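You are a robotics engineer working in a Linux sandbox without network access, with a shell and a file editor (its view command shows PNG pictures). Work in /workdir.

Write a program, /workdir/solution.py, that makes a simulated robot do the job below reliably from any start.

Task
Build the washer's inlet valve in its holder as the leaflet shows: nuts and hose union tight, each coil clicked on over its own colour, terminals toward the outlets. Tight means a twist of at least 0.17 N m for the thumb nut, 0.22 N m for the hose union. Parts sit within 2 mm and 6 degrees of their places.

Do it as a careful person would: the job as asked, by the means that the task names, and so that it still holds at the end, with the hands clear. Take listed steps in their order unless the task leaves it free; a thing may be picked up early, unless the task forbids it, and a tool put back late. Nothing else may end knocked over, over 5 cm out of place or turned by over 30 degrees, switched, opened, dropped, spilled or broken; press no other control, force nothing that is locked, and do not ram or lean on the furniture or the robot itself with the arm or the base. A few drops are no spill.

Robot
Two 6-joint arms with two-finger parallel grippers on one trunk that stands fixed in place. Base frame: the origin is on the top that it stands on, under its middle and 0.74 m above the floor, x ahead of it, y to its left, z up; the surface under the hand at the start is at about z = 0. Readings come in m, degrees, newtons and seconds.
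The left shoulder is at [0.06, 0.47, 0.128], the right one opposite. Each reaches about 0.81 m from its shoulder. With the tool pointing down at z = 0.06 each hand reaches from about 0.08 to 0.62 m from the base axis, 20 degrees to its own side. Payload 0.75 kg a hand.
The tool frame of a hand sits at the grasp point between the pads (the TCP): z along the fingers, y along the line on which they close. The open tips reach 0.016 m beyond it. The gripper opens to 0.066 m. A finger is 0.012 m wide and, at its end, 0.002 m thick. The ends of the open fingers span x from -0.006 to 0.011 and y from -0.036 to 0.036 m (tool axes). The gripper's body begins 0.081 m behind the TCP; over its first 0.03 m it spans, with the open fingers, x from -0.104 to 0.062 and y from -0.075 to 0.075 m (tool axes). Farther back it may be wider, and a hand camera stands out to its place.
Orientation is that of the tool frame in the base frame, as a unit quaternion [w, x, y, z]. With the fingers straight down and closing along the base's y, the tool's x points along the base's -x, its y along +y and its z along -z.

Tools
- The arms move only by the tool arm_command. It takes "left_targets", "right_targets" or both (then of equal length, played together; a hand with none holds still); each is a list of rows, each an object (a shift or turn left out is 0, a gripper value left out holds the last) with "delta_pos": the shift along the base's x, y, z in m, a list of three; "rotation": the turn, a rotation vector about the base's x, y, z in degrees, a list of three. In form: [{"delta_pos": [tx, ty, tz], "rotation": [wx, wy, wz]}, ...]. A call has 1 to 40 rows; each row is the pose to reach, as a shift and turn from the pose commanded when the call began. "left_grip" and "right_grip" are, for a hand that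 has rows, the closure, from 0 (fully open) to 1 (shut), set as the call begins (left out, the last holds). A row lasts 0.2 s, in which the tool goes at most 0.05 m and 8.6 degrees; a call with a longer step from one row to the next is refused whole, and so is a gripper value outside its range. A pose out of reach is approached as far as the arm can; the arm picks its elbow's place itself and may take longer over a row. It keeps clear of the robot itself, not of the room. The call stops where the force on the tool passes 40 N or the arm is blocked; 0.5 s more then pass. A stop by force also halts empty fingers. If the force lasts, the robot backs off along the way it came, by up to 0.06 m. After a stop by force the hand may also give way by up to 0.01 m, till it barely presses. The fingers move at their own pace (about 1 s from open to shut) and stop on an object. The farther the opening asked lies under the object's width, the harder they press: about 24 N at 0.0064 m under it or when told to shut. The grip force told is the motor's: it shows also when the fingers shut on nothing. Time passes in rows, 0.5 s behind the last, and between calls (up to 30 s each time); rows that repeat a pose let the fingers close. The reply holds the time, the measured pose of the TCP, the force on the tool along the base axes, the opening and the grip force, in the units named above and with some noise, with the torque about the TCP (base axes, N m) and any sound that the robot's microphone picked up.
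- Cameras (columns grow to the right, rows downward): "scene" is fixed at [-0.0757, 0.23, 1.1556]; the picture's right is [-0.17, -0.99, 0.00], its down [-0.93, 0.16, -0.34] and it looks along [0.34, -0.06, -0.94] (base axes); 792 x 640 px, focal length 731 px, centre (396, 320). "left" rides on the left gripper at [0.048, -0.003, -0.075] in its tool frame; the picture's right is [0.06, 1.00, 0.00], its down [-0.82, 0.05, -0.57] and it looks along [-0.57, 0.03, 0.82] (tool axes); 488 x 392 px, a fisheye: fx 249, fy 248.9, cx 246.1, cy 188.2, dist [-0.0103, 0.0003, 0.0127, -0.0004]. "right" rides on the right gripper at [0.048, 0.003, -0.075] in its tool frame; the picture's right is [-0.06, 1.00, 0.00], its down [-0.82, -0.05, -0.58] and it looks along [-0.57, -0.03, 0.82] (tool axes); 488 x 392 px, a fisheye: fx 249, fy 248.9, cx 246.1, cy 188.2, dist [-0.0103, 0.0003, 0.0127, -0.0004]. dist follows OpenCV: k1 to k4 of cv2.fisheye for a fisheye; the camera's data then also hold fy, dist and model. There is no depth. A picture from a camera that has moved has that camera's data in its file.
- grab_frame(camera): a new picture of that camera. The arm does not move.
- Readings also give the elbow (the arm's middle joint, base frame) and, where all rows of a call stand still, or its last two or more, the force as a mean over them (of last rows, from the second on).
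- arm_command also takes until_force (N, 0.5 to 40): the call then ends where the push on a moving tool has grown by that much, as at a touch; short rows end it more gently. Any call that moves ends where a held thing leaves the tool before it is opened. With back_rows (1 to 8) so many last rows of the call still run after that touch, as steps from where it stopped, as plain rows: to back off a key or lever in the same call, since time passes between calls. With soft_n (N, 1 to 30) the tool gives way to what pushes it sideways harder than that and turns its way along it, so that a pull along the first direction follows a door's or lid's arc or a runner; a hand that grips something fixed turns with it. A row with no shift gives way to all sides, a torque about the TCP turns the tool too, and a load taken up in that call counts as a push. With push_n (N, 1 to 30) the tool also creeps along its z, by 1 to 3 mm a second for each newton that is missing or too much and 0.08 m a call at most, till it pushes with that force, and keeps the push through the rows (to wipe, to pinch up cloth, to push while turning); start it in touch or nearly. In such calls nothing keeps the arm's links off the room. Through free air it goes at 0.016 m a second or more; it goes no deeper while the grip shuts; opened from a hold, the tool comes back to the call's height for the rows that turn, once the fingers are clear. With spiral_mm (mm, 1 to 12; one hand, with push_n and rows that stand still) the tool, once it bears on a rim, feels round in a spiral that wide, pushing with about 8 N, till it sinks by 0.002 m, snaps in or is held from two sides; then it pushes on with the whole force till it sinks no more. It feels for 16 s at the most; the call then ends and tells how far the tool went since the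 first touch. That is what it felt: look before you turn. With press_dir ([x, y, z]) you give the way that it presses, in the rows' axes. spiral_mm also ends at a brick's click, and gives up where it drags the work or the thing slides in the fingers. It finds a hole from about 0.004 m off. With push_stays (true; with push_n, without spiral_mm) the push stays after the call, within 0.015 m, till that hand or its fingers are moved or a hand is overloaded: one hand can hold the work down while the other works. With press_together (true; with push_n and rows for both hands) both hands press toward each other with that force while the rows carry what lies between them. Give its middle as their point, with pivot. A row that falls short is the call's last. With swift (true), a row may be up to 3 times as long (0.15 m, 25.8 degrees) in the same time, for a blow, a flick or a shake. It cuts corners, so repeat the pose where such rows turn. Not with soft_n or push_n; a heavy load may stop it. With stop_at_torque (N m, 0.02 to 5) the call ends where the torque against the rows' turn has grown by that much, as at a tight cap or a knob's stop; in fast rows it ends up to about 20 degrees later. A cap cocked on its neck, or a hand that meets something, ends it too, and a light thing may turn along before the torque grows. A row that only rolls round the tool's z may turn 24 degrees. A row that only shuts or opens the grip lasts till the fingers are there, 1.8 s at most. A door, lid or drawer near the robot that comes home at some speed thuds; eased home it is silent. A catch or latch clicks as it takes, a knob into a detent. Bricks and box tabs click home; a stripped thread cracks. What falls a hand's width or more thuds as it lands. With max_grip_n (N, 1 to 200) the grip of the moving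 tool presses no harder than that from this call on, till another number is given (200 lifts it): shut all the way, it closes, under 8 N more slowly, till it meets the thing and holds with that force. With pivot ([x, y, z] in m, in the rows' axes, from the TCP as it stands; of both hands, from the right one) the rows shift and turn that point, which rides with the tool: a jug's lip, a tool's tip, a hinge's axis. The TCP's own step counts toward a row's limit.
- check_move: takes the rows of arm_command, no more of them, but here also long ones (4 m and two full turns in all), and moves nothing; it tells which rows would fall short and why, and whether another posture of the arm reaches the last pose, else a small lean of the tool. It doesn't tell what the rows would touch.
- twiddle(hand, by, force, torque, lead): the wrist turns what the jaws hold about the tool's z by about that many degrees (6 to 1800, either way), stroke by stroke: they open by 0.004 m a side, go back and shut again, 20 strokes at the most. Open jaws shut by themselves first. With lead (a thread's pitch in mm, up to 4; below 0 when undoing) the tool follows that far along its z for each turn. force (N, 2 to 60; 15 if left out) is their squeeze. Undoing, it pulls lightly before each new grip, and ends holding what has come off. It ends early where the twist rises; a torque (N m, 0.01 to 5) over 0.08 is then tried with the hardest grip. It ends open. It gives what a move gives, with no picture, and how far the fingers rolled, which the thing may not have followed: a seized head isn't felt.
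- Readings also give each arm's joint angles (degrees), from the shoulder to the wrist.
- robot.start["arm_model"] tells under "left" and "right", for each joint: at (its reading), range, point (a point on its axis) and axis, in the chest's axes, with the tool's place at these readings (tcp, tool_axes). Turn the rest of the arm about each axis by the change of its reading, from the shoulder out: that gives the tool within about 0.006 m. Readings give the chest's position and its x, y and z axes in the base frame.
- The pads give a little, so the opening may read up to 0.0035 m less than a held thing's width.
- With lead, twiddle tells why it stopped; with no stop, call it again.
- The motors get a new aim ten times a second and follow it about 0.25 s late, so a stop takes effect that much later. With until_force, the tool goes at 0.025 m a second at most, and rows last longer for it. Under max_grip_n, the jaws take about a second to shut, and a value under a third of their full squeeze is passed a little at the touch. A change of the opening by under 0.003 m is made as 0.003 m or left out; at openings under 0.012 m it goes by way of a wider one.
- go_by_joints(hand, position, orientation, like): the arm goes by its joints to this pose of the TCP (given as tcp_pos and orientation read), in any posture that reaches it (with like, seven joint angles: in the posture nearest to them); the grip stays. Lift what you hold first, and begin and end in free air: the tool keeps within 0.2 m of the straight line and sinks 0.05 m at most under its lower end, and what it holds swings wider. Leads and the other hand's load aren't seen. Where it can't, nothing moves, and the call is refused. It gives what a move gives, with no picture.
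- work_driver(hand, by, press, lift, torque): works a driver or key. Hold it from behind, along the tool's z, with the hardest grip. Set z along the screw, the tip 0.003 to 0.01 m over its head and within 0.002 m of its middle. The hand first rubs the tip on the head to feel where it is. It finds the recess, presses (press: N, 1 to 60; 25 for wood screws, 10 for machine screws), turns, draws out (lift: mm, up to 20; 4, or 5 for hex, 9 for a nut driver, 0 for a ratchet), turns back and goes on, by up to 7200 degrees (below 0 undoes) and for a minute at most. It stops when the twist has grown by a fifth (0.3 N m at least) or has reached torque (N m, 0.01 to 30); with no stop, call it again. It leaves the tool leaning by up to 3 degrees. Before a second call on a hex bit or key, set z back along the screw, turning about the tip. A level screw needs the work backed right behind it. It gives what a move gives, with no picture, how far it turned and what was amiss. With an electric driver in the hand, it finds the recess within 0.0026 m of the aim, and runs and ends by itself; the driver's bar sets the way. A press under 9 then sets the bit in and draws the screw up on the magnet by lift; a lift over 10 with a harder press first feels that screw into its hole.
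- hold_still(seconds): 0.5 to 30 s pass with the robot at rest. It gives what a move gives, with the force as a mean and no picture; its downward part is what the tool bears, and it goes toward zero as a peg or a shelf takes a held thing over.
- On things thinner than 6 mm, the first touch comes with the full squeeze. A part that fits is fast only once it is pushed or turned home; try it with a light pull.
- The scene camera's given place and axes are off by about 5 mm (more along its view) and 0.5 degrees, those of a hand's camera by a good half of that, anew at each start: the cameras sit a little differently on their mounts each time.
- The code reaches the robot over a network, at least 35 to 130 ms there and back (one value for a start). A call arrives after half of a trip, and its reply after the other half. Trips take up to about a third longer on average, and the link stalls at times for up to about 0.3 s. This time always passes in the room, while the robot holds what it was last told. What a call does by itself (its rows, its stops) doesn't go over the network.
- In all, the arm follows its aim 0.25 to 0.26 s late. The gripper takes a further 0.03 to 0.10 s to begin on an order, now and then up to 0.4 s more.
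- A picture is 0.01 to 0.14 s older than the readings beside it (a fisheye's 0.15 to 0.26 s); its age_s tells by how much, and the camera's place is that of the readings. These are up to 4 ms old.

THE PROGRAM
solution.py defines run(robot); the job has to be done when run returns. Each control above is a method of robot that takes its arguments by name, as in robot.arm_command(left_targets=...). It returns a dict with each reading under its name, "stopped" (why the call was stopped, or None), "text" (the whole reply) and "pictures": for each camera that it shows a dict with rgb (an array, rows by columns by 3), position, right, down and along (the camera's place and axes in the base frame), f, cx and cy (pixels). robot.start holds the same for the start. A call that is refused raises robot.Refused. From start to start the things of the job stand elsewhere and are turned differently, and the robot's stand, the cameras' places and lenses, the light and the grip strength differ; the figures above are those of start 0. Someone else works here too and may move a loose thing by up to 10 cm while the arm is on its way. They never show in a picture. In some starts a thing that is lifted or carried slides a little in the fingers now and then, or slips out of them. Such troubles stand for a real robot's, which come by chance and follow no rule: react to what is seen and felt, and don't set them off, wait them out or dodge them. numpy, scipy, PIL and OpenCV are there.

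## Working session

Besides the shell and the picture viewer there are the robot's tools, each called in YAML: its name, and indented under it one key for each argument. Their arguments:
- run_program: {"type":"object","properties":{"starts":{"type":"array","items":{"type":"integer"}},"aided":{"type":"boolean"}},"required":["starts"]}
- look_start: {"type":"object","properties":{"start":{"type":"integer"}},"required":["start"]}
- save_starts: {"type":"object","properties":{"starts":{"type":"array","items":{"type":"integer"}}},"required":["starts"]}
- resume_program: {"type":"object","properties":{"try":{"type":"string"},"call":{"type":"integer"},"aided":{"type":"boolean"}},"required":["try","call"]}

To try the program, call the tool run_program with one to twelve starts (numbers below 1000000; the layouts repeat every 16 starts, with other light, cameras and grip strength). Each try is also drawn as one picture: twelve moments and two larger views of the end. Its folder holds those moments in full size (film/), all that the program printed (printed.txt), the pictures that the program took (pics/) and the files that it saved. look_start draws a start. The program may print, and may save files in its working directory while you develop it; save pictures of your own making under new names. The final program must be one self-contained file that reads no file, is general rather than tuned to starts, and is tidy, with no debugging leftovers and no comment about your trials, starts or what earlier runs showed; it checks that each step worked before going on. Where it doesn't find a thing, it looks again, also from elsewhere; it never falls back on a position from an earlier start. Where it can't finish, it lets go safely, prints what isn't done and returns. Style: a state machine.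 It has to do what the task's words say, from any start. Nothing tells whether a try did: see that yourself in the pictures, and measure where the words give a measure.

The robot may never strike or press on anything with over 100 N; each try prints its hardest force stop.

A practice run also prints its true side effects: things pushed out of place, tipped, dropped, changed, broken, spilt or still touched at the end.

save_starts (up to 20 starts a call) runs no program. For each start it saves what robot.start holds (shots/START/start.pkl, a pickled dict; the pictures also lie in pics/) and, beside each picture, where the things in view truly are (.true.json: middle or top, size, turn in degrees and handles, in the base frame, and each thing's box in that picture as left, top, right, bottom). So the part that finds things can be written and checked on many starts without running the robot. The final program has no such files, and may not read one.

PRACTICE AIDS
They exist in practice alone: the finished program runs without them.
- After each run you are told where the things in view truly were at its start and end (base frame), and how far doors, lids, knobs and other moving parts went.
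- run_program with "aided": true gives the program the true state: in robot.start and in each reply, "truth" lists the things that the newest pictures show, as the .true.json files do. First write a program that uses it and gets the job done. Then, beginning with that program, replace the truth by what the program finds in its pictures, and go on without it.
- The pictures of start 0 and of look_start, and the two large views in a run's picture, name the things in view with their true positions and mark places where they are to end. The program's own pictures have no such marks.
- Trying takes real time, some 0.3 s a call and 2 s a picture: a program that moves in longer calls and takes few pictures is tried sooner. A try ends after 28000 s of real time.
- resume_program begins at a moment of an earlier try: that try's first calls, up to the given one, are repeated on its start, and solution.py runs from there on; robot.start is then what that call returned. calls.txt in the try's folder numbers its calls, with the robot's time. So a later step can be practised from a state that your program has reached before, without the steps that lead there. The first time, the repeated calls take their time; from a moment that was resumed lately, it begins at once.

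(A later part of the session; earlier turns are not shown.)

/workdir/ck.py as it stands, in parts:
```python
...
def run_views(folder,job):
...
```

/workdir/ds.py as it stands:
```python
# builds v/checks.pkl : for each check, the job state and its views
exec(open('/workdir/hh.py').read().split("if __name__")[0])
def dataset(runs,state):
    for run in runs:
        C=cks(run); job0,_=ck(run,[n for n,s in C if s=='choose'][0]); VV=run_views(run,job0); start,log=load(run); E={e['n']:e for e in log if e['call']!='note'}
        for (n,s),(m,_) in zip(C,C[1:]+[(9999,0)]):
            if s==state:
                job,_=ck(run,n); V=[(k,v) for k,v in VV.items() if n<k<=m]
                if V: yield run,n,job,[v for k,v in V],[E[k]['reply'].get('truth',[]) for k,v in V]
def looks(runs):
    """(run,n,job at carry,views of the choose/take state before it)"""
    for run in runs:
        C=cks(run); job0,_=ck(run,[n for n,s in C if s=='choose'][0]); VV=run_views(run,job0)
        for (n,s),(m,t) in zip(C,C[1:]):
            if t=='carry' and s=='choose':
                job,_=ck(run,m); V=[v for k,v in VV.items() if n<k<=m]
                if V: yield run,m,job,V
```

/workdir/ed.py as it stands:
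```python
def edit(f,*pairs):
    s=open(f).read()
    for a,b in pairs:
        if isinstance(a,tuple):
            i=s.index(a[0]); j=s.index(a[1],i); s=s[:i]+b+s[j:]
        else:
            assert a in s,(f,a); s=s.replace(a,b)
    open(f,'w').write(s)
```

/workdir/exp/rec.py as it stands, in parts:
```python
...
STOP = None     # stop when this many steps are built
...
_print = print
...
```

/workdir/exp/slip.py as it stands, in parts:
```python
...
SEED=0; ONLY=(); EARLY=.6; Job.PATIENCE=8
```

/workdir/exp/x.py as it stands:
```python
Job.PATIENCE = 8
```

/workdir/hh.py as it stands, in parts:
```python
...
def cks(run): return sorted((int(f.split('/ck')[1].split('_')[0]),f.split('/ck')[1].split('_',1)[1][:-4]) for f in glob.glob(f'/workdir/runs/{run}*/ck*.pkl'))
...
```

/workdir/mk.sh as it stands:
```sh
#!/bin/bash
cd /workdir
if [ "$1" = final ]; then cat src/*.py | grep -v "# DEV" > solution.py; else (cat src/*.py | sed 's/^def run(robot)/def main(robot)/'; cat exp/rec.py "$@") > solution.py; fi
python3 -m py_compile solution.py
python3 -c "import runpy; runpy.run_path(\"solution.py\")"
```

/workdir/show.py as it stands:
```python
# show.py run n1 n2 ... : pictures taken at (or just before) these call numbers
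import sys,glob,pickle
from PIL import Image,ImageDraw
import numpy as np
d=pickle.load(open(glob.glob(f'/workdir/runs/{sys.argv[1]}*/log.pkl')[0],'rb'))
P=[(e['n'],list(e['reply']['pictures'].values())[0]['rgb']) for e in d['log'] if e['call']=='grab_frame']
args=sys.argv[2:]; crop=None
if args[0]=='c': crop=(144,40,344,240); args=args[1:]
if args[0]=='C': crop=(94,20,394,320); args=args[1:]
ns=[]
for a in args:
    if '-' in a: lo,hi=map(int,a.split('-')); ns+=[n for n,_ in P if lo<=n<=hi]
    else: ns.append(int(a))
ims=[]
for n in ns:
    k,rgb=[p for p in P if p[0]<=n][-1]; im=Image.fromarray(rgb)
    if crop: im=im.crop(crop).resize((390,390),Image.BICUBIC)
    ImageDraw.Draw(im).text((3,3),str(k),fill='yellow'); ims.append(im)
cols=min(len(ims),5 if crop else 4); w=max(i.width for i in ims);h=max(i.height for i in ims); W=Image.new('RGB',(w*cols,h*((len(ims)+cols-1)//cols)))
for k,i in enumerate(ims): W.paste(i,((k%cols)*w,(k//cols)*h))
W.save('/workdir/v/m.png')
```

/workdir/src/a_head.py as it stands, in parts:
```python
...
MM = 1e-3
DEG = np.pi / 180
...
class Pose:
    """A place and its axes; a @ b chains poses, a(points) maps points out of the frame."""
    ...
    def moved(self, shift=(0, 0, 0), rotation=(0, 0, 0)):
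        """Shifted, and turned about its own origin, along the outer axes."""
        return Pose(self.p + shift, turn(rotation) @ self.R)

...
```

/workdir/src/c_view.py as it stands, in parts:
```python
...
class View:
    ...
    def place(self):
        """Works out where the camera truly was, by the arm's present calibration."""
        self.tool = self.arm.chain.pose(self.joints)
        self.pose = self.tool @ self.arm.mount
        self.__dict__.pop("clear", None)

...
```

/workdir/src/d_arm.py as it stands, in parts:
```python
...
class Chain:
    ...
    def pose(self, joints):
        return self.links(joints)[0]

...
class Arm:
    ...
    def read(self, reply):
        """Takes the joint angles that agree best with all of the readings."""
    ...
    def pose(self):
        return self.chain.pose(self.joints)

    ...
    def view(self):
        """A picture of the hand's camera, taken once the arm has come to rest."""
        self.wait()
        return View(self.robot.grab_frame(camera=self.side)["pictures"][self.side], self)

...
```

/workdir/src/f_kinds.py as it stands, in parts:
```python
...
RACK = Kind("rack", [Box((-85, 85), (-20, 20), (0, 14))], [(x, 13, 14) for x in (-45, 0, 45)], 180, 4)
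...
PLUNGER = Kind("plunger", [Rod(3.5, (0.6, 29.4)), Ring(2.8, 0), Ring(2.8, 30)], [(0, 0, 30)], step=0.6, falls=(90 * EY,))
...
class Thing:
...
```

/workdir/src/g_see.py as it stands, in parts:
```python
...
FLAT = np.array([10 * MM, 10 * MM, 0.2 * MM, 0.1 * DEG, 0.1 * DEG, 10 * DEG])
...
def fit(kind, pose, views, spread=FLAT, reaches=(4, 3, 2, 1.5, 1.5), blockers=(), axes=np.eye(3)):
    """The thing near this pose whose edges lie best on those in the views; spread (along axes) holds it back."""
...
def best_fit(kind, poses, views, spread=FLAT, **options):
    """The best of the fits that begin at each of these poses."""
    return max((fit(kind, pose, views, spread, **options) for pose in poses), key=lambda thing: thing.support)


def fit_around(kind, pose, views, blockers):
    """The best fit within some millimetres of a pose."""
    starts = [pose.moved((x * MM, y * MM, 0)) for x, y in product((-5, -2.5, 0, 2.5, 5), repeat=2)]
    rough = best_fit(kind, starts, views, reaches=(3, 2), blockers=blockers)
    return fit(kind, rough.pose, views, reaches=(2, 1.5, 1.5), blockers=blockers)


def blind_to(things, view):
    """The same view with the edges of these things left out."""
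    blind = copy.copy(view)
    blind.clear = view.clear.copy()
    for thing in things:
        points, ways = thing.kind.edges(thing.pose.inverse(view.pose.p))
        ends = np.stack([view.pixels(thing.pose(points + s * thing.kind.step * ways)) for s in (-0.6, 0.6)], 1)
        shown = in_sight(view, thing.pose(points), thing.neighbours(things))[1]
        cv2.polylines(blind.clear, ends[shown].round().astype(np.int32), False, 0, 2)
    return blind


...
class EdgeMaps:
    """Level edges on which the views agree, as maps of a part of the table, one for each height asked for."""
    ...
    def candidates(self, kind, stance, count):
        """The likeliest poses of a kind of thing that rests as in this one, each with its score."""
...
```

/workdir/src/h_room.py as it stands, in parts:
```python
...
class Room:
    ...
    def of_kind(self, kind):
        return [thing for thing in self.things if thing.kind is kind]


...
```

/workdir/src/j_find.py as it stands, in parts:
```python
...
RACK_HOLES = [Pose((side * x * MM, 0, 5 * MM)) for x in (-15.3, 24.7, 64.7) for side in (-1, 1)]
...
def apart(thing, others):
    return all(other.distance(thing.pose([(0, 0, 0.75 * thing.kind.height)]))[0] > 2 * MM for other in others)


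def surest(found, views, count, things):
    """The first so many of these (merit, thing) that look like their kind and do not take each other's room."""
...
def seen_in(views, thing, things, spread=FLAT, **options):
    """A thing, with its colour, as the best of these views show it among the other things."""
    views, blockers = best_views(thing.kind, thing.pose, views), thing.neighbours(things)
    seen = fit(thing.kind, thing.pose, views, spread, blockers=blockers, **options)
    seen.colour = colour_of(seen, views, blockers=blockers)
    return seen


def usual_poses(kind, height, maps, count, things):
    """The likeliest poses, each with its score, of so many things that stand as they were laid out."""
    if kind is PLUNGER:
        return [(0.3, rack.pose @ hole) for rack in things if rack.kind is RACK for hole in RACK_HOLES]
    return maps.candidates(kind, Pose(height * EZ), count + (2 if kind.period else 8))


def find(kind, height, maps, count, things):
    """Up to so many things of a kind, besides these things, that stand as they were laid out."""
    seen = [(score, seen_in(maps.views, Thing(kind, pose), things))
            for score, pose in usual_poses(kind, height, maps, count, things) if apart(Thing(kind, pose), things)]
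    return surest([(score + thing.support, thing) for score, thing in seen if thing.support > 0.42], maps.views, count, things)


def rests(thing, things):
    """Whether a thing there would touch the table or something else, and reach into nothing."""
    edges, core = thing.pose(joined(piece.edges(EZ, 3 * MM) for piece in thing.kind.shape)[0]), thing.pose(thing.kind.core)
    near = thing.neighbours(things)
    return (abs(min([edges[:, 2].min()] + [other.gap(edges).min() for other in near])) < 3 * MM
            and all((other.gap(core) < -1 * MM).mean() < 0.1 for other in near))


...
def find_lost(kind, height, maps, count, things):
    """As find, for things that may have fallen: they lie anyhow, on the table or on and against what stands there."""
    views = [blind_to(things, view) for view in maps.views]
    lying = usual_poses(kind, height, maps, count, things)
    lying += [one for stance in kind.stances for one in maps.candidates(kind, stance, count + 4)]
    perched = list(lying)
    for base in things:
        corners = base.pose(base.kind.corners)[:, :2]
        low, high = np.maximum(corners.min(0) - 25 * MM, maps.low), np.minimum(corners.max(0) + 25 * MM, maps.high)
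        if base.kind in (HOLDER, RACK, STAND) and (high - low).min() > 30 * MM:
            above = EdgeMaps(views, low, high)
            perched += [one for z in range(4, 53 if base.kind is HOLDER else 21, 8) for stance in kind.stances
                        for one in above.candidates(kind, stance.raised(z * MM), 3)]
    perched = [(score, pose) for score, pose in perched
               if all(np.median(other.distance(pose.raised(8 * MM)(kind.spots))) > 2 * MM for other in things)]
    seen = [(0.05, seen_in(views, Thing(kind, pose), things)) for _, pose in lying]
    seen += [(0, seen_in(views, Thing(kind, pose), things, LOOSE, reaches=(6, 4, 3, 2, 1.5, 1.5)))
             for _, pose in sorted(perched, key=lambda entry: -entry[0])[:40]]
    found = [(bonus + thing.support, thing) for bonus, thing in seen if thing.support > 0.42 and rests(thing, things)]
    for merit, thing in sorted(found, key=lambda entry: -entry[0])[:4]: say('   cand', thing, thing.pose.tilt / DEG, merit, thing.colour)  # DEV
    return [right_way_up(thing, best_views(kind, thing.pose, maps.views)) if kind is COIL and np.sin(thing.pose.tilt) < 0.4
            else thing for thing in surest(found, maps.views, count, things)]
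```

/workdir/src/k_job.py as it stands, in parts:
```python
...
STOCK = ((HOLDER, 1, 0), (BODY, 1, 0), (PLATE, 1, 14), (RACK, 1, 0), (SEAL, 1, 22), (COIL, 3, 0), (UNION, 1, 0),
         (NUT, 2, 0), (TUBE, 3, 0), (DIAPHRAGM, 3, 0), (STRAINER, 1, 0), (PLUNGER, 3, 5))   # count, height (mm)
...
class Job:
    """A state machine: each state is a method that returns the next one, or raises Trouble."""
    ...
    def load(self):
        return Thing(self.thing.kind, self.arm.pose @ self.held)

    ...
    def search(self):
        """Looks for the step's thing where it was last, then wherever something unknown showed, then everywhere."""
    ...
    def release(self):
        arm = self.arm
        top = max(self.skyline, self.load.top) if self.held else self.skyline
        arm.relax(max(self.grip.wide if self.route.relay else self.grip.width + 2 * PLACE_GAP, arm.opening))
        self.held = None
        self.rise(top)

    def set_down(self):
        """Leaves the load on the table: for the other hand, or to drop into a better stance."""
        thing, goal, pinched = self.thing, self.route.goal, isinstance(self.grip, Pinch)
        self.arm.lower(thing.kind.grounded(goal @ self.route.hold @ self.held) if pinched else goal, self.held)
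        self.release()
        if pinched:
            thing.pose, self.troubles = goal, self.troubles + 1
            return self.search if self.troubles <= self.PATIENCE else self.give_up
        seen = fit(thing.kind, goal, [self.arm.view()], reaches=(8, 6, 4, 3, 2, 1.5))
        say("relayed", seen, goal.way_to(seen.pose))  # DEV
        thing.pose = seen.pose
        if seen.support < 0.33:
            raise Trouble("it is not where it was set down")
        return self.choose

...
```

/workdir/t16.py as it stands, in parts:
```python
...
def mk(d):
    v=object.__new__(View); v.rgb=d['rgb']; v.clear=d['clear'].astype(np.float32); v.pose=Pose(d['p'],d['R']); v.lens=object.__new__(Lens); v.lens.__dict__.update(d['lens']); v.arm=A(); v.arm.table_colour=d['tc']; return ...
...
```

```bash
cd /workdir; cat > /tmp/e1.py <<'EOF'
exec(open('/workdir/ed.py').read())
edit('src/g_see.py',
(('''    starts = [pose.moved((x * MM, y * MM, 0)) for x, y in product(''','''

def blind_to'''),'''    shifts = np.linspace(-5 * MM, 5 * MM, 9 if kind.radius < 5 * MM else 5)
    rough = [fit(kind, pose.moved((x, y, 0)), views, reaches=(2 if len(shifts) > 5 else 3, 2), blockers=blockers)
             for x, y in product(shifts, repeat=2)]
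    likeliest = [thing.pose for thing in sorted(rough, key=lambda thing: -thing.support)[:3]]
    return best_fit(kind, likeliest, views, reaches=(2, 1.5, 1.5), blockers=blockers)
'''))
edit('src/k_job.py',
('''        seen = fit(thing.kind, goal, [self.arm.view()], reaches=(8, 6, 4, 3, 2, 1.5))
''','''        seen = fit_around(thing.kind, left_at, [self.arm.view()], ())
'''),
('''        self.release()
        if pinched:
''','''        left_at = Pose(np.r_[self.load.pose.p[:2], goal.p[2]], goal.R)
        self.release()
        if pinched:
'''))
edit('src/j_find.py',
('''    lying = usual_poses(kind, height, maps, count, things)
    lying += [one for stance in kind.stances for one in maps.candidates(kind, stance, count + 4)]
''','''    lying = [one for stance in kind.stances for one in maps.candidates(kind, stance, count + 6)]
'''),
('''    found = [(bonus + thing.support, thing) for bonus, thing in seen if thing.support > 0.42 and rests(thing, things)]
''','''    found = [(bonus + thing.support, thing) for bonus, thing in seen if thing.support > 0.42 and rests(thing, things)]
    if height:
        found += [(0.15 + thing.support, thing) for thing in find(kind, height, maps, count, things)]
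'''))
EOF
python3 /tmp/e1.py && ./mk.sh exp/x.py && cat > t18.py <<'EOF'
exec(open('/workdir/ds.py').read())
say=lambda *a:_print(*map(_fmt,a))
np.set_printoptions(precision=2,suppress=True,linewidth=200)
# search at a checkpoint, offline: t18.py RUN N
def research(run,n):
    C=cks(run); n=[m for m,s in C if s=='search' and abs(m-n)<6][0]; job,_=ck(run,n); VV=run_views(run,job); V=[v for k,v in VV.items() if n<k<=min([m for m,s in C if m>n])][:4]
    things=[t for t in job.room.things if t is not job.thing]; place=job.thing.middle; t0=time.time(); kind=job.thing.kind
    F=find_lost(kind,[u for k,c,u in STOCK if k is kind][0]*MM,EdgeMaps(V,*(place[:2]+[[-.17],[.17]])),1,things); say(run,n,len(V),'->',*F,*[f.pose.tilt/DEG for f in F],time.time()-t0)
for a in sys.argv[1:]: research(a.split(':')[0],int(a.split(':')[1]))
EOF
python3 t18.py 038_start49:277 038_start33:850 038_start51:828 038_start44:957 038_start48:156; python3 - <<'EOF'
exec(open('/workdir/t16.py').read().split('R=[]')[0])
R=[]
for d in D:
    V=[mk(v) for v in d['views']]; st=Pose(*d['start']); rack=Thing(RACK,Pose(*d['rack']))
    a=fit_around(PLUNGER,st,V,[rack]); R.append([a.support,np.hypot(*(a.pose.p-d['true'])[:2])*1000])
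print(np.mean(R,0),np.min(R,0),np.max(R,0))
EOF
```

```text
   cand plunger [ 139.7 -108.4    4.9] y96.5 s0.45 0.04224 0.60 [2.03 1.49 1.2 ]
038_start49 277 4 -> plunger [ 139.7 -108.4    4.9] y96.5 s0.45 0.04224 5.21
   cand seal [187.3   1.8  -0. ] y0.0 s0.85 0.0009496 0.90 [1.95 0.85 0.44]
   cand seal [187.4   1.8  -0.2] y0.0 s0.85 0.70 0.85 [1.95 0.85 0.44]
038_start33 850 4 -> seal [187.3   1.8  -0. ] y0.0 s0.85 0.0009496 1.68
   cand seal [174.   -1.6  -0. ] y-0.0 s0.86 0.001755 0.91 [2.24 0.81 0.36]
   cand seal [174.1  -1.5  -0.1] y-0.0 s0.86 1.26 0.86 [2.24 0.81 0.36]
038_start51 828 4 -> seal [174.   -1.6  -0. ] y-0.0 s0.86 0.001755 1.48
   cand coil [ 357.2 -229.3   15.1] y40.2 s0.64 90.00 0.69 [1.03 0.37 0.29]
   cand coil [ 357.1 -229.1   14.9] y96.5 s0.62 90.75 0.62 [1.14 0.33 0.3 ]
   cand coil [ 367.7 -232.    26.2] y165.5 s0.43 179.99 0.48 [0.9  0.38 0.33]
   cand coil [ 367.9 -232.1   27.7] y165.3 s0.45 178.48 0.45 [0.93 0.32 0.31]
038_start44 957 4 -> coil [ 357.2 -229.3   15.1] y40.2 s0.64 90.00 26.96
   cand diaphragm [212.5 279.1  -0. ] y-0.0 s0.75 0.004573 0.80 [0.12 0.14 0.15]
   cand diaphragm [212.6 279.3  -0.1] y-0.0 s0.76 1.76 0.76 [0.12 0.14 0.15]
038_start48 156 4 -> diaphragm [212.5 279.1  -0. ] y-0.0 s0.75 0.004573 7.82
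[0.55 0.58] [0.46 0.05] [0.64 1.33]
```

```bash
cd /workdir; cat > /tmp/e1.py <<'EOF'
exec(open('/workdir/ed.py').read())
edit('src/j_find.py',
('''    seen = fit(thing.kind, thing.pose, views, spread, blockers=blockers, **options)
''','''    if thing.kind is PLUNGER and spread is FLAT:        # so thin that one edge is easily taken for the other
        seen = fit_around(PLUNGER, thing.pose, views, blockers)
    else:
        seen = fit(thing.kind, thing.pose, views, spread, blockers=blockers, **options)
'''),
('''    return surest([(score + thing.support, thing) for score, thing in seen if thing.support > 0.42], maps.views, count, things)
''','''    found = [(score + thing.support, thing) for score, thing in seen if thing.support > 0.42 and apart(thing, things)]
    return surest(found, maps.views, count, things)
'''))
EOF
python3 /tmp/e1.py && ./mk.sh exp/x.py && cat > t19.py <<'EOF'
exec(open('/workdir/ds.py').read())
say=lambda *a:_print(*map(_fmt,a))
np.set_printoptions(precision=2,suppress=True,linewidth=200)
run='038_start49'; job,_=ck(run,277); VV=run_views(run,job); rack=job.room.of_kind(RACK)[0]
for a,b in ((0,108),(278,290),(291,397),(437,543)):
    V=[v for k,v in VV.items() if a<=k<=b]; t0=time.time()
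    say(a,*[seen_in(V,Thing(PLUNGER,rack.pose@h),[rack]) for h in RACK_HOLES],time.time()-t0)
EOF
python3 t19.py
```

```text
0 plunger [ 138.6 -115.1    4.9] y96.5 s0.34 plunger [ 144.3 -149.6    4.9] y96.5 s0.53 plunger [ 143.2 -154.7    4.9] y96.5 s0.26 plunger [ 139.7 -109.2    4.9] y96.5 s0.49 plunger [ 148.6 -195.5    4.9] y96.5 s0.35 plunger [135.3 -69.2   5. ] y96.5 s0.51 5.73
278 plunger [ 137.  -113.1    4.9] y96.5 s0.18 plunger [ 144.3 -147.6    4.9] y96.5 s0.49 plunger [ 140.3 -152.1    4.9] y96.5 s0.18 plunger [ 139.  -107.8    4.9] y96.5 s0.47 plunger [ 143.9 -199.9    4.8] y96.5 s0.36 plunger [136.8 -68.3   5. ] y96.5 s0.17 3.49
291 plunger [ 137.1 -113.8    4.9] y96.5 s0.21 plunger [ 144.3 -147.2    5. ] y96.5 s0.56 plunger [ 142.  -154.     4.9] y96.5 s0.23 plunger [ 139.9 -107.7    5. ] y96.5 s0.47 plunger [ 149.7 -192.9    4.9] y96.5 s0.37 plunger [135.2 -63.3   5. ] y96.5 s0.22 5.82
437 plunger [ 139.4 -114.4    4.9] y96.5 s0.29 plunger [ 143.4 -149.5    4.9] y96.5 s0.20 plunger [ 142.6 -156.3    4.9] y96.5 s0.19 plunger [ 139.6 -108.6    5. ] y96.5 s0.48 plunger [ 151.  -193.8    4.9] y96.5 s0.34 plunger [135.  -71.    4.9] y96.5 s0.19 6.61
```

```bash
cd /workdir; cat > exp/x.py <<'EOF'
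ONLY=('plunger',); STOP=7; Job.PATIENCE=6; SEED=1
EOF
./mk.sh exp/slip.py exp/x.py
```

```text
(no output)
```

run_program:
  starts: [52,53]
  aided: true

```text
start 52: the program ran to its end; ended at 1212 s after 645 calls; force stops 0; side effects: none; picture: runs/039_start52/film.png
truly, at the start (base frame, m): valve body middle [0.378, 0.378, 0.024], turned -83.0 degrees; diaphragm middle [0.203, 0.258, 0.008], turned -112.0 degrees; plunger middle [0.11, -0.136, 0.02], turned -65.0 degrees; guide tube middle [0.373, 0.17, 0.021], turned -112.0 degrees; diaphragm middle [0.138, 0.214, 0.008], turned -63.0 degrees; plunger middle [0.127, -0.172, 0.02], turned -65.0 degrees; guide tube middle [0.142, 0.297, 0.021], turned -99.0 degrees; diaphragm middle [0.271, 0.25, 0.008], turned -67.0 degrees; plunger middle [0.144, -0.208, 0.02], turned -65.0 degrees; guide tube middle [0.261, 0.407, 0.021], turned -111.0 degrees; clamp plate middle [0.518, -0.172, 0.016], turned -103.0 degrees; inlet strainer middle [0.271, 0.325, 0.014], turned -94.0 degrees; seal ring middle [0.164, -0.251, 0.025], turned -65.0 degrees; red coil middle [0.265, -0.266, 0.013], turned -67.0 degrees; yellow coil middle [0.27, -0.108, 0.013], turned -96.0 degrees; green coil middle [0.301, -0.169, 0.013], turned -85.0 degrees
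truly, at the end (base frame, m): valve body middle [0.26, 0.08, 0.036], turned -90.0 degrees; diaphragm middle [0.106, 0.127, 0.008], turned 166.0 degrees; guide tube middle [0.241, 0.12, 0.052], turned -99.0 degrees; diaphragm middle [0.241, 0.08, 0.035], turned -61.0 degrees; plunger middle [0.24, 0.081, 0.048], turned -35.0 degrees; guide tube middle [0.142, 0.297, 0.021], turned -99.0 degrees; plunger middle [0.205, 0.018, 0.016], turned 150.0 degrees; guide tube middle [0.261, 0.407, 0.021], turned -111.0 degrees; clamp plate middle [0.518, -0.172, 0.016], turned -103.0 degrees; inlet strainer middle [0.271, 0.325, 0.014], turned -94.0 degrees; seal ring middle [0.164, -0.252, 0.025], turned -64.0 degrees; red coil middle [0.265, -0.266, 0.013], turned -67.0 degrees; yellow coil middle [0.27, -0.108, 0.013], turned -96.0 degrees; green coil middle [0.301, -0.169, 0.013], turned -85.0 degrees; thumb nut middle [0.453, -0.029, 0.008], turned -118.0 degrees; thumb nut middle [0.392, -0.021, 0.008], turned -104.0 degrees
246 SLIP left plunger 13 16
268 left plunger: it is not in its seat
335 SLIP middle plunger 3 14
402 SLIP right plunger 14 14
425 right plunger: it is not in its seat
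490 right plunger: it is no longer where it was
612 right plunger: no hand can bring it from where it is
612 GAVE UP right plunger

start 53: the program ran to its end; ended at 808 s after 451 calls; force stops 0; side effects: none; picture: runs/039_start53/film.png
truly, at the start (base frame, m): valve body middle [0.443, 0.389, 0.024], turned -91.0 degrees; diaphragm middle [0.351, 0.297, 0.008], turned -117.0 degrees; plunger middle [0.163, -0.014, 0.02], turned -78.0 degrees; guide tube middle [0.42, 0.213, 0.021], turned -118.0 degrees; diaphragm middle [0.271, 0.25, 0.008], turned -61.0 degrees; plunger middle [0.171, -0.053, 0.02], turned -78.0 degrees; guide tube middle [0.19, 0.318, 0.021], turned -127.0 degrees; diaphragm middle [0.23, 0.368, 0.008], turned -98.0 degrees; plunger middle [0.179, -0.092, 0.02], turned -78.0 degrees; guide tube middle [0.308, 0.376, 0.021], turned -119.0 degrees; clamp plate middle [0.513, -0.12, 0.016], turned -63.0 degrees; inlet strainer middle [0.314, 0.46, 0.014], turned -107.0 degrees; seal ring middle [0.189, -0.138, 0.025], turned -78.0 degrees; red coil middle [0.339, -0.261, 0.013], turned -68.0 degrees; yellow coil middle [0.304, -0.094, 0.013], turned -118.0 degrees; green coil middle [0.342, -0.193, 0.013], turned -115.0 degrees
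truly, at the end (base frame, m): valve body middle [0.309, 0.079, 0.036], turned -90.0 degrees; diaphragm middle [0.291, 0.079, 0.035], turned -138.0 degrees; plunger middle [0.29, 0.12, 0.048], turned -50.0 degrees; guide tube middle [0.42, 0.213, 0.021], turned -118.0 degrees; diaphragm middle [0.29, 0.12, 0.035], turned -84.0 degrees; plunger middle [0.291, 0.078, 0.048], turned -54.0 degrees; guide tube middle [0.19, 0.318, 0.021], turned -127.0 degrees; diaphragm middle [0.291, 0.04, 0.035], turned -127.0 degrees; plunger middle [0.291, 0.04, 0.048], turned 19.0 degrees; guide tube middle [0.308, 0.376, 0.021], turned -119.0 degrees; clamp plate middle [0.513, -0.12, 0.016], turned -63.0 degrees; inlet strainer middle [0.314, 0.46, 0.014], turned -107.0 degrees; seal ring middle [0.188, -0.138, 0.025], turned -78.0 degrees; red coil middle [0.339, -0.261, 0.013], turned -68.0 degrees; yellow coil middle [0.304, -0.094, 0.013], turned -118.0 degrees; green coil middle [0.342, -0.193, 0.013], turned -115.0 degrees
258 SLIP left plunger 10 11
268 left plunger: it is not home yet
306 SLIP middle plunger 3 13
378 SLIP right plunger 4 17
```

```bash
cd /workdir; sed -n '/== left plunger/,$p' runs/039_start52/say.txt | cut -c1-200 | head -130
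```

```text
225/412 == left plunger left 1.31  r 0.61 0.39 lean 14.94 14.93 tilt 0.06134 0.13
233/425 look plunger [ 105.6 -137.5    5.2] y-79.4 s0.66 [0.4 0.5 -0.0 | -0.0 -0.0 -0.0]
242/435 gripped 5 0.0058 33.10 0.44 False [0.4 0.0 0.0 | -0.0 0.0 0.0] [-0.0 0.0 0.0 | 0.0 0.1 -0.0]
246/443 SLIP left plunger 13 16 [235.29 116.58  95.79]
256/453 covered [0.0, 0.009999999776482582]
268/477 covered [0.019999999552965164, 0.019999999552965164, 0.05999999865889549, 0.029999999329447746]
268/477 !! left plunger: it is not in its seat
282/504    cand plunger [229.9  91.3  35.9] y-0.0 s0.66 1.21 0.66 [1.62 1.28 1.11]
282/504 found plunger [229.9  91.3  35.9] y-0.0 s0.66
282/504 KNOWN plunger [ 140.6 -209.9    5.1] y115.6 s0.57 0.06319 [('plunger', [0.143, -0.206, 0.02], -65.0, 0)]
282/504 KNOWN plunger [ 123.2 -173.8    5.1] y115.6 s0.56 0.06377 [('plunger', [0.126, -0.17, 0.02], -65.0, 0)]
282/504 KNOWN plunger [229.9  91.3  35.9] y-0.0 s0.66 1.21 [('plunger', [0.235, 0.092, 0.051], -73.0, 2), ('diaphragm', [0.241, 0.079, 0.035], -65.0, 0)]
282/504 == left plunger left 0.42  r 0.42 0.39 lean 1.21 0.13 tilt 1.21 0.13
290/535 look plunger [230.   91.1  36. ] y-75.0 s0.63 [0.1 -0.2 0.0 | 0.0 0.0 0.0]
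298/544 gripped 4 0.0054 32.70 0.48 False [0.4 -0.1 0.0 | 0.0 -0.0 0.0] [0.0 0.1 -0.4 | 0.0 0.1 0.0]
302/550 plunger 0.52 [0.1 0.1 0.0 | 0.0 0.0 0.0]
302/550 in hand 0.56 0.57 0.0054 [0.2 0.1 -0.1 | 0.0 0.3 0.0] [3.7 0.1 2.0 | 0.0 10.2 0.0]
302/550 body 0.67 [0.3 0.1 0.0 | 0.0 -0.0 0.1]
304/553 hover 1 [0.0 -0.8 13.0 | -0.0 -0.1 -0.0]
305/554 dip [-0.8 0.9 7.5 | 0.9 0.3 0.0] [-1.9, 3.7, -1.3]
308/559 down [-0.1 -0.9 -2.2 | 0.1 -0.0 -0.1] [-0.6, 3.9, 1.9]
318/569 covered [0.7200000286102295, 0.5299999713897705]
318/569 == middle plunger right 1.28  r 0.30 0.58 lean 15.04 14.98 tilt 0.06377 0.13
327/589 look plunger [ 123.  -171.6    5.2] y40.6 s0.50 [-0.3 2.3 0.1 | 0.0 0.0 0.0]
331/593 gripped 0 0.0058 32.90 0.49 False [-0.6 -0.4 -0.0 | 0.0 -0.0 -0.0] [0.2 0.0 0.4 | 0.0 -0.0 -0.0]
335/599 SLIP middle plunger 3 14 [157.3  -76.99 126.72]
350/624    cand plunger [ 123.5 -173.5    5.2] y115.6 s0.54 0.06298 0.69 [2.47 1.81 1.42]
350/624    cand plunger [ 121.8 -171.8   11.7] y0.0 s0.52 0.66 0.52 [2.45 1.8  1.42]
350/624 found plunger [ 123.5 -173.5    5.2] y115.6 s0.54
350/624 KNOWN plunger [ 140.6 -209.9    5.1] y115.6 s0.57 0.06319 [('plunger', [0.143, -0.208, 0.02], -64.0, 0)]
350/624 KNOWN plunger [ 123.5 -173.5    5.2] y115.6 s0.54 0.06298 [('plunger', [0.126, -0.172, 0.02], -55.0, 0)]
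350/624 == middle plunger right 1.28  r 0.30 0.58 lean 15.04 14.98 tilt 0.06298 0.13
358/654 look plunger [ 122.3 -173.2    5.1] y40.6 s0.53 [-1.2 0.3 -0.1 | 0.0 -0.0 -0.0]
363/660 gripped 1 0.0054 33.10 0.50 False [-0.1 0.2 -0.0 | 0.0 -0.0 -0.0] [-0.1 0.0 0.1 | 0.0 0.1 -0.0]
367/667 plunger 0.54 [-0.9 0.1 0.2 | 0.0 -0.0 -0.0]
367/667 in hand 0.57 0.57 0.0054 [-0.3 0.0 0.4 | 0.0 -0.2 -0.0] [-0.3 0.0 0.4 | 0.0 -0.2 -0.0]
367/667 body 0.64 [-0.3 0.2 0.0 | -0.0 -0.0 0.1]
372/674 hover 4 [0.1 0.3 13.2 | 0.1 -0.2 -0.2]
373/676 dip [-1.4 -2.1 6.9 | -0.9 -0.0 0.0] [-0.6, -1.8, 0.8]
374/677 down [-1.2 0.2 -0.6 | 0.1 -0.0 0.1] [2.7, 7.3, 1.6]
384/688 covered [0.8500000238418579, 0.5299999713897705]
384/688 == right plunger right 0.63  r 0.27 0.54 lean 0.06319 0.12 tilt 0.06319 0.12
392/704 look plunger [ 140.3 -210.7    5.1] y70.6 s0.57 [-0.2 -0.8 -0.0 | -0.0 0.0 0.0]
398/711 gripped 2 0.0054 33.00 0.36 False [-0.0 -0.2 -0.0 | -0.0 0.0 0.0] [0.1 0.0 0.1 | 0.0 -0.1 -0.0]
402/719 SLIP right plunger 14 14 [237.81  42.56  95.24]
412/728 covered [0.4300000071525574, 0.07999999821186066]
425/758 covered [0.029999999329447746, 0.05000000074505806, 0.05000000074505806, 0.4300000071525574]
425/758 !! right plunger: it is not in its seat
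439/785    cand plunger [222.8  10.3  40.6] y65.5 s0.46 86.70 0.46 [1.46 1.14 0.97]
439/785    cand plunger [265.6 175.2  13.9] y91.9 s0.45 91.02 0.45 [0.94 0.52 0.23]
439/785 found plunger [222.8  10.3  40.6] y65.5 s0.46
439/785 KNOWN plunger [222.8  10.3  40.6] y65.5 s0.46 86.70 [('diaphragm', [0.241, 0.04, 0.035], -126.0, 0), ('plunger', [0.233, 0.025, 0.043], -7.0, 107)]
439/785 == right plunger left 4.03 relay r 0.49 0.34 lean 40.00 48.00 tilt 86.70 1.30
447/814 look plunger [226.4  13.3  40.6] y65.1 s0.50 [3.6 2.9 -0.0 | 0.0 0.0 -1.0]
460/828 gripped 6 0.0086 33.10 0.20 False [-0.0 0.1 -0.0 | -0.0 -0.0 0.0] [-0.1 0.0 0.1 | 0.0 -0.1 -0.0]
464/840 plunger 0.02584 [-0.0 -0.0 -0.0 | -0.0 0.0 0.0]
464/840 in hand 0.02544 0.22 0.0083 [0.0 -0.0 -0.0 | -0.0 0.0 -0.0] [-4.8 -0.1 4.7 | -0.0 -21.8 0.0]
466/844 down [-0.3 0.5 -1.7 | 0.3 0.3 0.2] [0.5, 0.0, -1.6]
481/873    cand plunger [ 132.4 -181.7    5.2] y115.6 s0.42 0.0634 0.57 [0.94 0.49 0.16]
481/873    cand plunger [208.   29.9  14.3] y-125.0 s0.43 89.29 0.43 [1.31 0.95 0.78]
481/873 found plunger [ 132.4 -181.7    5.2] y115.6 s0.42
481/873 KNOWN plunger [ 132.4 -181.7    5.2] y115.6 s0.42 0.0634 []
481/873 == right plunger right 0.63  r 0.30 0.54 lean 0.0634 0.12 tilt 0.0634 0.12
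490/907 look plunger [ 130.9 -180.     5.2] y70.6 s0.23 [-1.5 1.7 0.0 | -0.0 0.0 0.0]
490/907 !! right plunger: it is no longer where it was
505/934 leads
612/1129    cand plunger [266.5 175.9  14. ] y91.1 s0.52 91.14 0.52 [0.86 0.47 0.22]
612/1129    cand plunger [  15.4 -373.5    3.5] y-179.3 s0.46 90.00 0.51 [0.29 0.25 0.26]
612/1129    cand plunger [ 91.6 367.1   3.4] y-134.4 s0.44 90.01 0.49 [0.31 0.25 0.23]
612/1129    cand plunger [192.3   4.3  13.6] y56.4 s0.49 83.93 0.49 [1.43 0.97 0.7 ]
612/1129 found plunger [266.5 175.9  14. ] y91.1 s0.52
612/1129 KNOWN plunger [266.5 175.9  14. ] y91.1 s0.52 91.14 []
612/1129 !! right plunger: no hand can bring it from where it is
612/1129 GAVE UP
612/1129 == left guide tube left 0.31  r 0.43 0.39 lean 0.03791 0.12 tilt 0.03791 0.12
615/1168 look guide tube [366.5 169.9  -0.1] y-45.0 s0.66 [0.1 -0.2 0.0 | -0.0 -0.0 -0.0]
619/1172 gripped 0 0.0155 32.60 0.57 True [0.0 0.3 -0.0 | -0.0 -0.0 0.0] [-0.1 0.0 0.0 | -0.0 -0.4 -0.0]
623/1179 in hand 0.40 0.40 0.0155 [0.0 -0.0 -0.6 | -0.0 -0.4 -0.0] [0.0 -0.0 -0.6 | -0.0 -0.4 -0.0]
623/1179 body 0.54 [-0.3 0.4 -0.0 | 0.0 -0.0 -0.0]
626/1183 hover 2 [0.3 -0.7 33.7 | 0.1 -0.1 0.1]
627/1185 dip [0.1 1.2 29.3 | 1.0 0.4 -0.0] [-0.5, 1.2, -2.3]
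631/1192 down [0.1 1.9 -3.1 | 0.7 0.2 0.2] [-0.7, 1.7, -1.8]
632/1193 hover 0 [0.1 -0.3 14.4 | 0.1 0.2 -0.3]
633/1195 dip [-0.7 1.4 10.3 | 0.9 0.5 -0.4] [-1.2, 0.3, 0.3]
639/1205 down [0.8 0.1 -0.3 | 0.1 -0.1 -0.2] [-2.8, 4.5, 5.0]
645/1212 covered [2.049999952316284]
```

View /workdir/runs/039_start52/film.png

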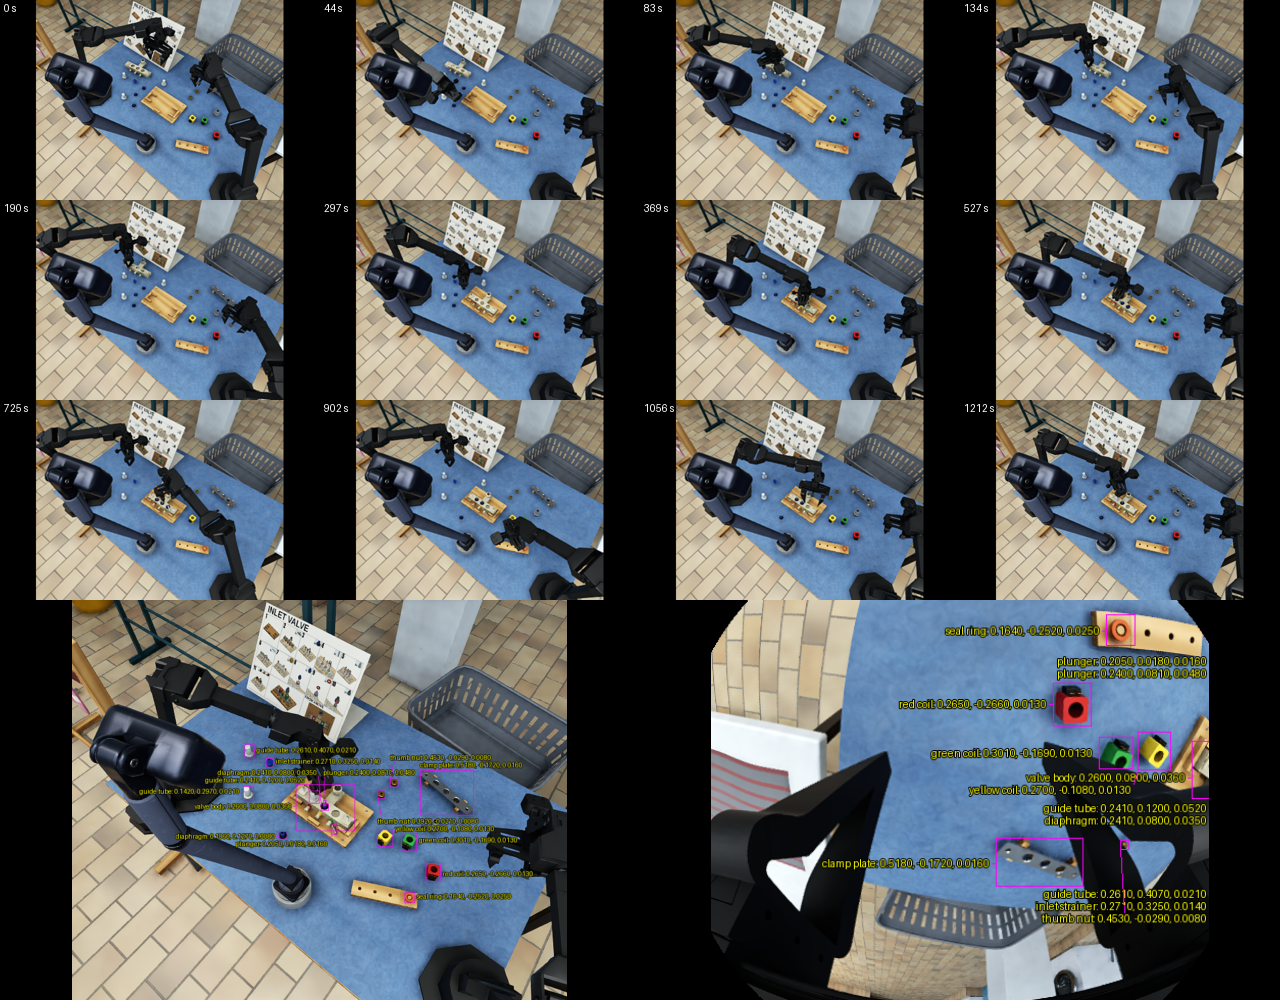

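```bash
cd /workdir; for r in runs/038_* runs/039_*; do echo $r $(stat -c %y $r/ck0_begin.pkl | cut -c12-19) $(stat -c %y $r/log.pkl | cut -c12-19) $(stat -c %y $r/film.png | cut -c12-19); done; python3 show.py 039_start52 C 430 433 436 439 447 460 464 472 475 478; sed -n '/== left plunger/,$p' runs/039_start53/say.txt | grep -E "SLIP|cand|KNOWN|!!|==" | cut -c1-200 | head -40
```

```text
runs/038_start33 14:14:30 15:04:18 00:00:00
runs/038_start44 14:14:30 15:02:50 00:00:00
runs/038_start48 14:14:27 15:04:52 00:00:00
runs/038_start49 14:14:43 14:34:17 00:00:00
runs/038_start50 14:14:29 15:03:47 00:00:00
runs/038_start51 14:14:42 15:03:05 00:00:00
runs/039_start52 18:33:29 18:53:21 00:00:00
runs/039_start53 18:33:30 18:46:53 00:00:00
237/440 == left plunger left 0.63  r 0.49 0.42 lean 0.0404 0.11 tilt 0.0404 0.11
258/472 SLIP left plunger 10 11 [292.35 116.23  93.16]
268/482 !! left plunger: it is not home yet
287/511 == middle plunger left 0.64  r 0.53 0.45 lean 0.03829 0.11 tilt 0.03829 0.11
306/542 SLIP middle plunger 3 13 [219.77 -14.29 121.81]
322/572    cand plunger [169.5 -50.9   5.1] y102.0 s0.46 0.07456 0.61 [2.55 1.88 1.45]
322/572 KNOWN plunger [177.6 -90.4   4.8] y102.0 s0.54 0.04305 [('plunger', [0.179, -0.092, 0.02], -78.0, 0)]
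322/572 KNOWN plunger [169.5 -50.9   5.1] y102.0 s0.46 0.07456 [('plunger', [0.171, -0.053, 0.02], -73.0, 0)]
322/572 == middle plunger left 0.63  r 0.53 0.45 lean 0.07456 0.11 tilt 0.07456 0.11
359/646 == right plunger right 1.09  r 0.40 0.56 lean 0.04305 0.10 tilt 0.04305 0.10
378/680 SLIP right plunger 4 17 [213.04 -37.76 129.04]
393/708    cand plunger [188.  -76.5  12.7] y-0.0 s0.56 2.32 0.56 [2.61 1.93 1.52]
393/708 KNOWN plunger [188.  -76.5  12.7] y-0.0 s0.56 2.32 [('plunger', [0.189, -0.079, 0.029], -55.0, 0)]
393/708 == right plunger right 0.81  r 0.41 0.56 lean 2.32 0.10 tilt 2.32 0.10
```

View /workdir/v/m.png

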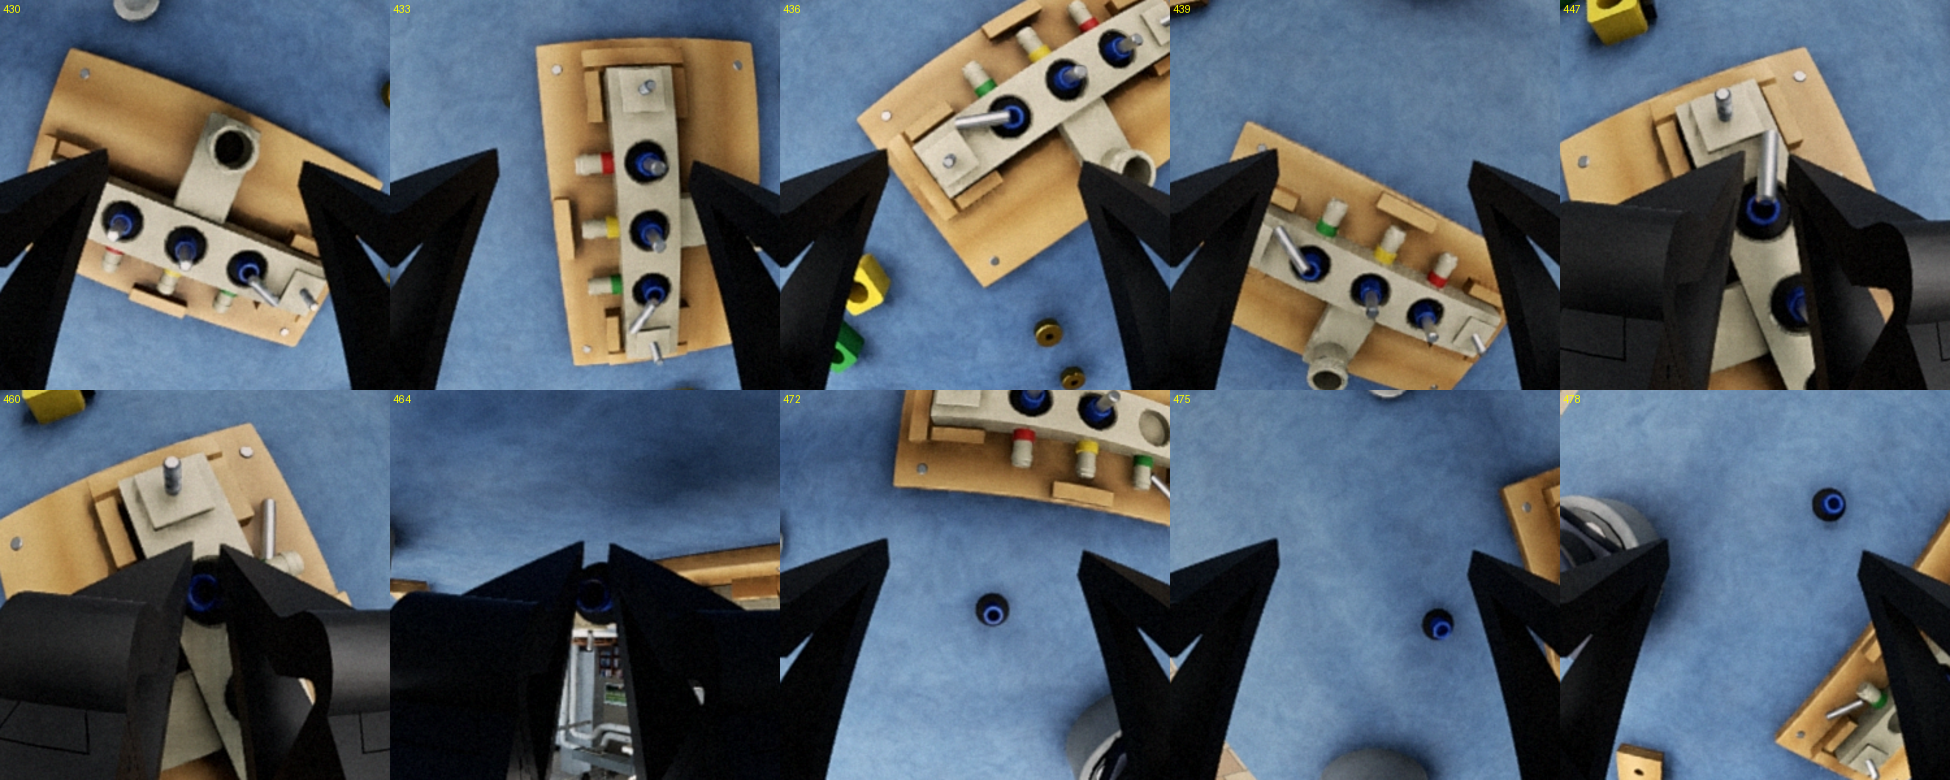

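```bash
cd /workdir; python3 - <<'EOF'
import glob,re,collections,numpy as np
O=collections.defaultdict(list)
for f in sorted(glob.glob('/workdir/runs/03[3-9]*/say.txt')):
    name=None
    for l in open(f):
        m=re.search(r'== (.*?) (left|right) [\d.]+ (relay)? *r .* tilt (\S+) (\S+)',l)
        if m: name=m[1].split()[-1]+('-fallen' if float(m[4])>30 else '')
        m=re.search(r'gripped \d+ (\S+) (\S+)',l)
        if m: O[name].append(float(m[1])*1000)
        m=re.search(r'in hand \S+ \S+ (\S+)',l)
        if m: O[name+' carried'].append(float(m[1])*1000)
        m=re.search(r'regrip .*\] (\S+)',l)
        if m: O[name+' regrip'].append(float(m[1])*1000)
for k,v in sorted(O.items()): v=np.sort(v); print(k,len(v),v[:3].round(1),np.median(v).round(1),v[-4:].round(1))
EOF
cat > t20.py <<'EOF'
exec(open('/workdir/ds.py').read())
np.set_printoptions(precision=2,suppress=True,linewidth=200)
for r in sorted(glob.glob('/workdir/runs/03[3-9]*')):
    run=r.split('/')[-1]
    try: job,_=ck(run,[n for n,s in cks(run) if s=='choose'][0])
    except Exception as e: continue
    _print(run,*[t.colour for t in job.room.of_kind(PLUNGER) if hasattr(t,'colour')])
EOF
python3 t20.py
```

```text
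body 23 [31.3 31.3 31.3] 31.5 [31.5 31.5 31.5 31.5]
body carried 21 [31.3 31.3 31.3] 31.5 [31.5 31.5 31.5 31.5]
coil 60 [29. 29. 29.] 29.3 [29.5 29.5 29.6 29.6]
coil carried 58 [29. 29. 29.] 29.3 [29.5 29.5 29.5 29.6]
coil-fallen 9 [29.6 29.6 29.6] 37.2 [37.2 37.2 37.2 37.2]
coil-fallen carried 8 [29.3 29.6 37.2] 37.2 [37.2 37.2 37.2 37.2]
diaphragm 63 [4.5 4.8 4.8] 6.2 [6.6 6.6 6.7 6.7]
diaphragm carried 59 [4.5 4.8 4.8] 6.2 [6.6 6.6 6.7 6.7]
nut 46 [20.3 20.3 20.4] 20.7 [20.9 21.  21.  21. ]
nut carried 42 [20.3 20.3 20.3] 20.6 [20.9 21.  21.  21. ]
nut regrip 293 [20.2 20.2 20.2] 20.7 [21.  21.  21.  21.1]
plate 19 [31.4 31.4 31.4] 31.6 [31.8 31.9 31.9 31.9]
plate carried 16 [31.4 31.4 31.4] 31.6 [31.8 31.9 31.9 31.9]
plunger 60 [5.4 5.4 5.4] 5.7 [5.8 5.9 5.9 5.9]
plunger carried 54 [5.4 5.4 5.4] 5.7 [5.8 5.9 5.9 5.9]
plunger-fallen 1 [8.6] 8.6 [8.6]
plunger-fallen carried 1 [8.3] 8.3 [8.3]
seal 47 [19.2 19.2 19.4] 20.7 [23.  23.1 23.2 23.2]
seal carried 74 [19.2 19.4 19.7] 22.8 [23.  23.1 23.2 23.2]
strainer 17 [10.6 10.6 10.7] 11.0 [11.2 11.2 11.2 11.3]
strainer carried 15 [10.6 10.6 10.8] 11.0 [11.2 11.2 11.2 11.3]
strainer-fallen 1 [22.6] 22.6 [22.6]
strainer-fallen carried 1 [22.6] 22.6 [22.6]
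tube 54 [15.5 15.5 15.5] 16.2 [16.5 16.5 16.6 16.7]
tube carried 57 [15.5 15.5 15.5] 16.0 [16.5 16.5 16.5 16.6]
tube-fallen 1 [28.5] 28.5 [28.5]
tube-fallen carried 1 [28.5] 28.5 [28.5]
union 30 [33.8 33.8 33.9] 34.6 [35. 35. 35. 35.]
union carried 28 [33.8 33.8 33.8] 34.6 [35. 35. 35. 35.]
union regrip 92 [33.8 33.8 33.8] 34.6 [35.  35.2 35.2 35.3]
union-fallen 1 [34.1] 34.1 [34.1]
union-fallen carried 1 [34.1] 34.1 [34.1]
033_start38 [1.53 1.16 0.93] [1.76 1.3  1.05] [1.51 1.14 0.91]
033_start39 [2.11 1.61 1.36] [1.79 1.38 1.13] [1.88 1.42 1.18]
033_start40 [2.18 1.62 1.31] [2.29 1.72 1.4 ] [1.81 1.35 1.07]
034_start41 [1.77 1.36 1.14] [1.78 1.37 1.15] [1.8  1.38 1.16]
034_start42 [1.62 1.23 0.99] [1.72 1.29 1.12] [2.09 1.55 1.22]
034_start43 [2.45 1.8  1.42] [2.37 1.72 1.38] [2.38 1.72 1.34]
034_start54 [1.53 1.22 1.06] [1.53 1.22 1.04] [1.83 1.33 1.09]
035_start54 [1.53 1.22 1.06] [1.53 1.22 1.04] [1.83 1.33 1.09]
036_start33 [1.97 1.47 1.2 ] [2.   1.49 1.24] [2.04 1.52 1.24]
036_start34 [1.52 1.21 1.02] [1.19 0.97 0.85] [1.47 1.18 1.03]
036_start44 [1.05 0.85 0.72] [1.87 1.46 1.21] [1.61 1.26 1.03]
036_start45 [1.58 1.23 1.05] [1.71 1.34 1.15] [1.6  1.27 1.11]
037_start46 [2.1  1.58 1.25] [2.19 1.66 1.27] [2.19 1.66 1.27]
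037_start47 [2.14 1.58 1.22] [2.26 1.65 1.26] [2.24 1.63 1.27]
038_start33 [1.95 1.46 1.21] [1.98 1.48 1.24] [1.95 1.47 1.21]
038_start44 [1.   0.82 0.68] [1.54 1.22 1.02] [1.87 1.47 1.23]
038_start48 [1.77 1.34 1.07] [2.09 1.52 1.17] [1.94 1.43 1.12]
038_start49 [1.81 1.34 1.07] [2.14 1.6  1.26] [1.92 1.41 1.12]
038_start50 [1.74 1.37 1.15] [1.04 0.82 0.68] [1.59 1.27 1.08]
038_start51 [1.82 1.4  1.15] [2.12 1.58 1.29] [1.99 1.48 1.16]
039_start52 [2.01 1.47 1.18] [2.21 1.66 1.29] [2.34 1.74 1.39]
039_start53 [2.48 1.88 1.54] [2.13 1.58 1.22] [2.34 1.68 1.23]
```

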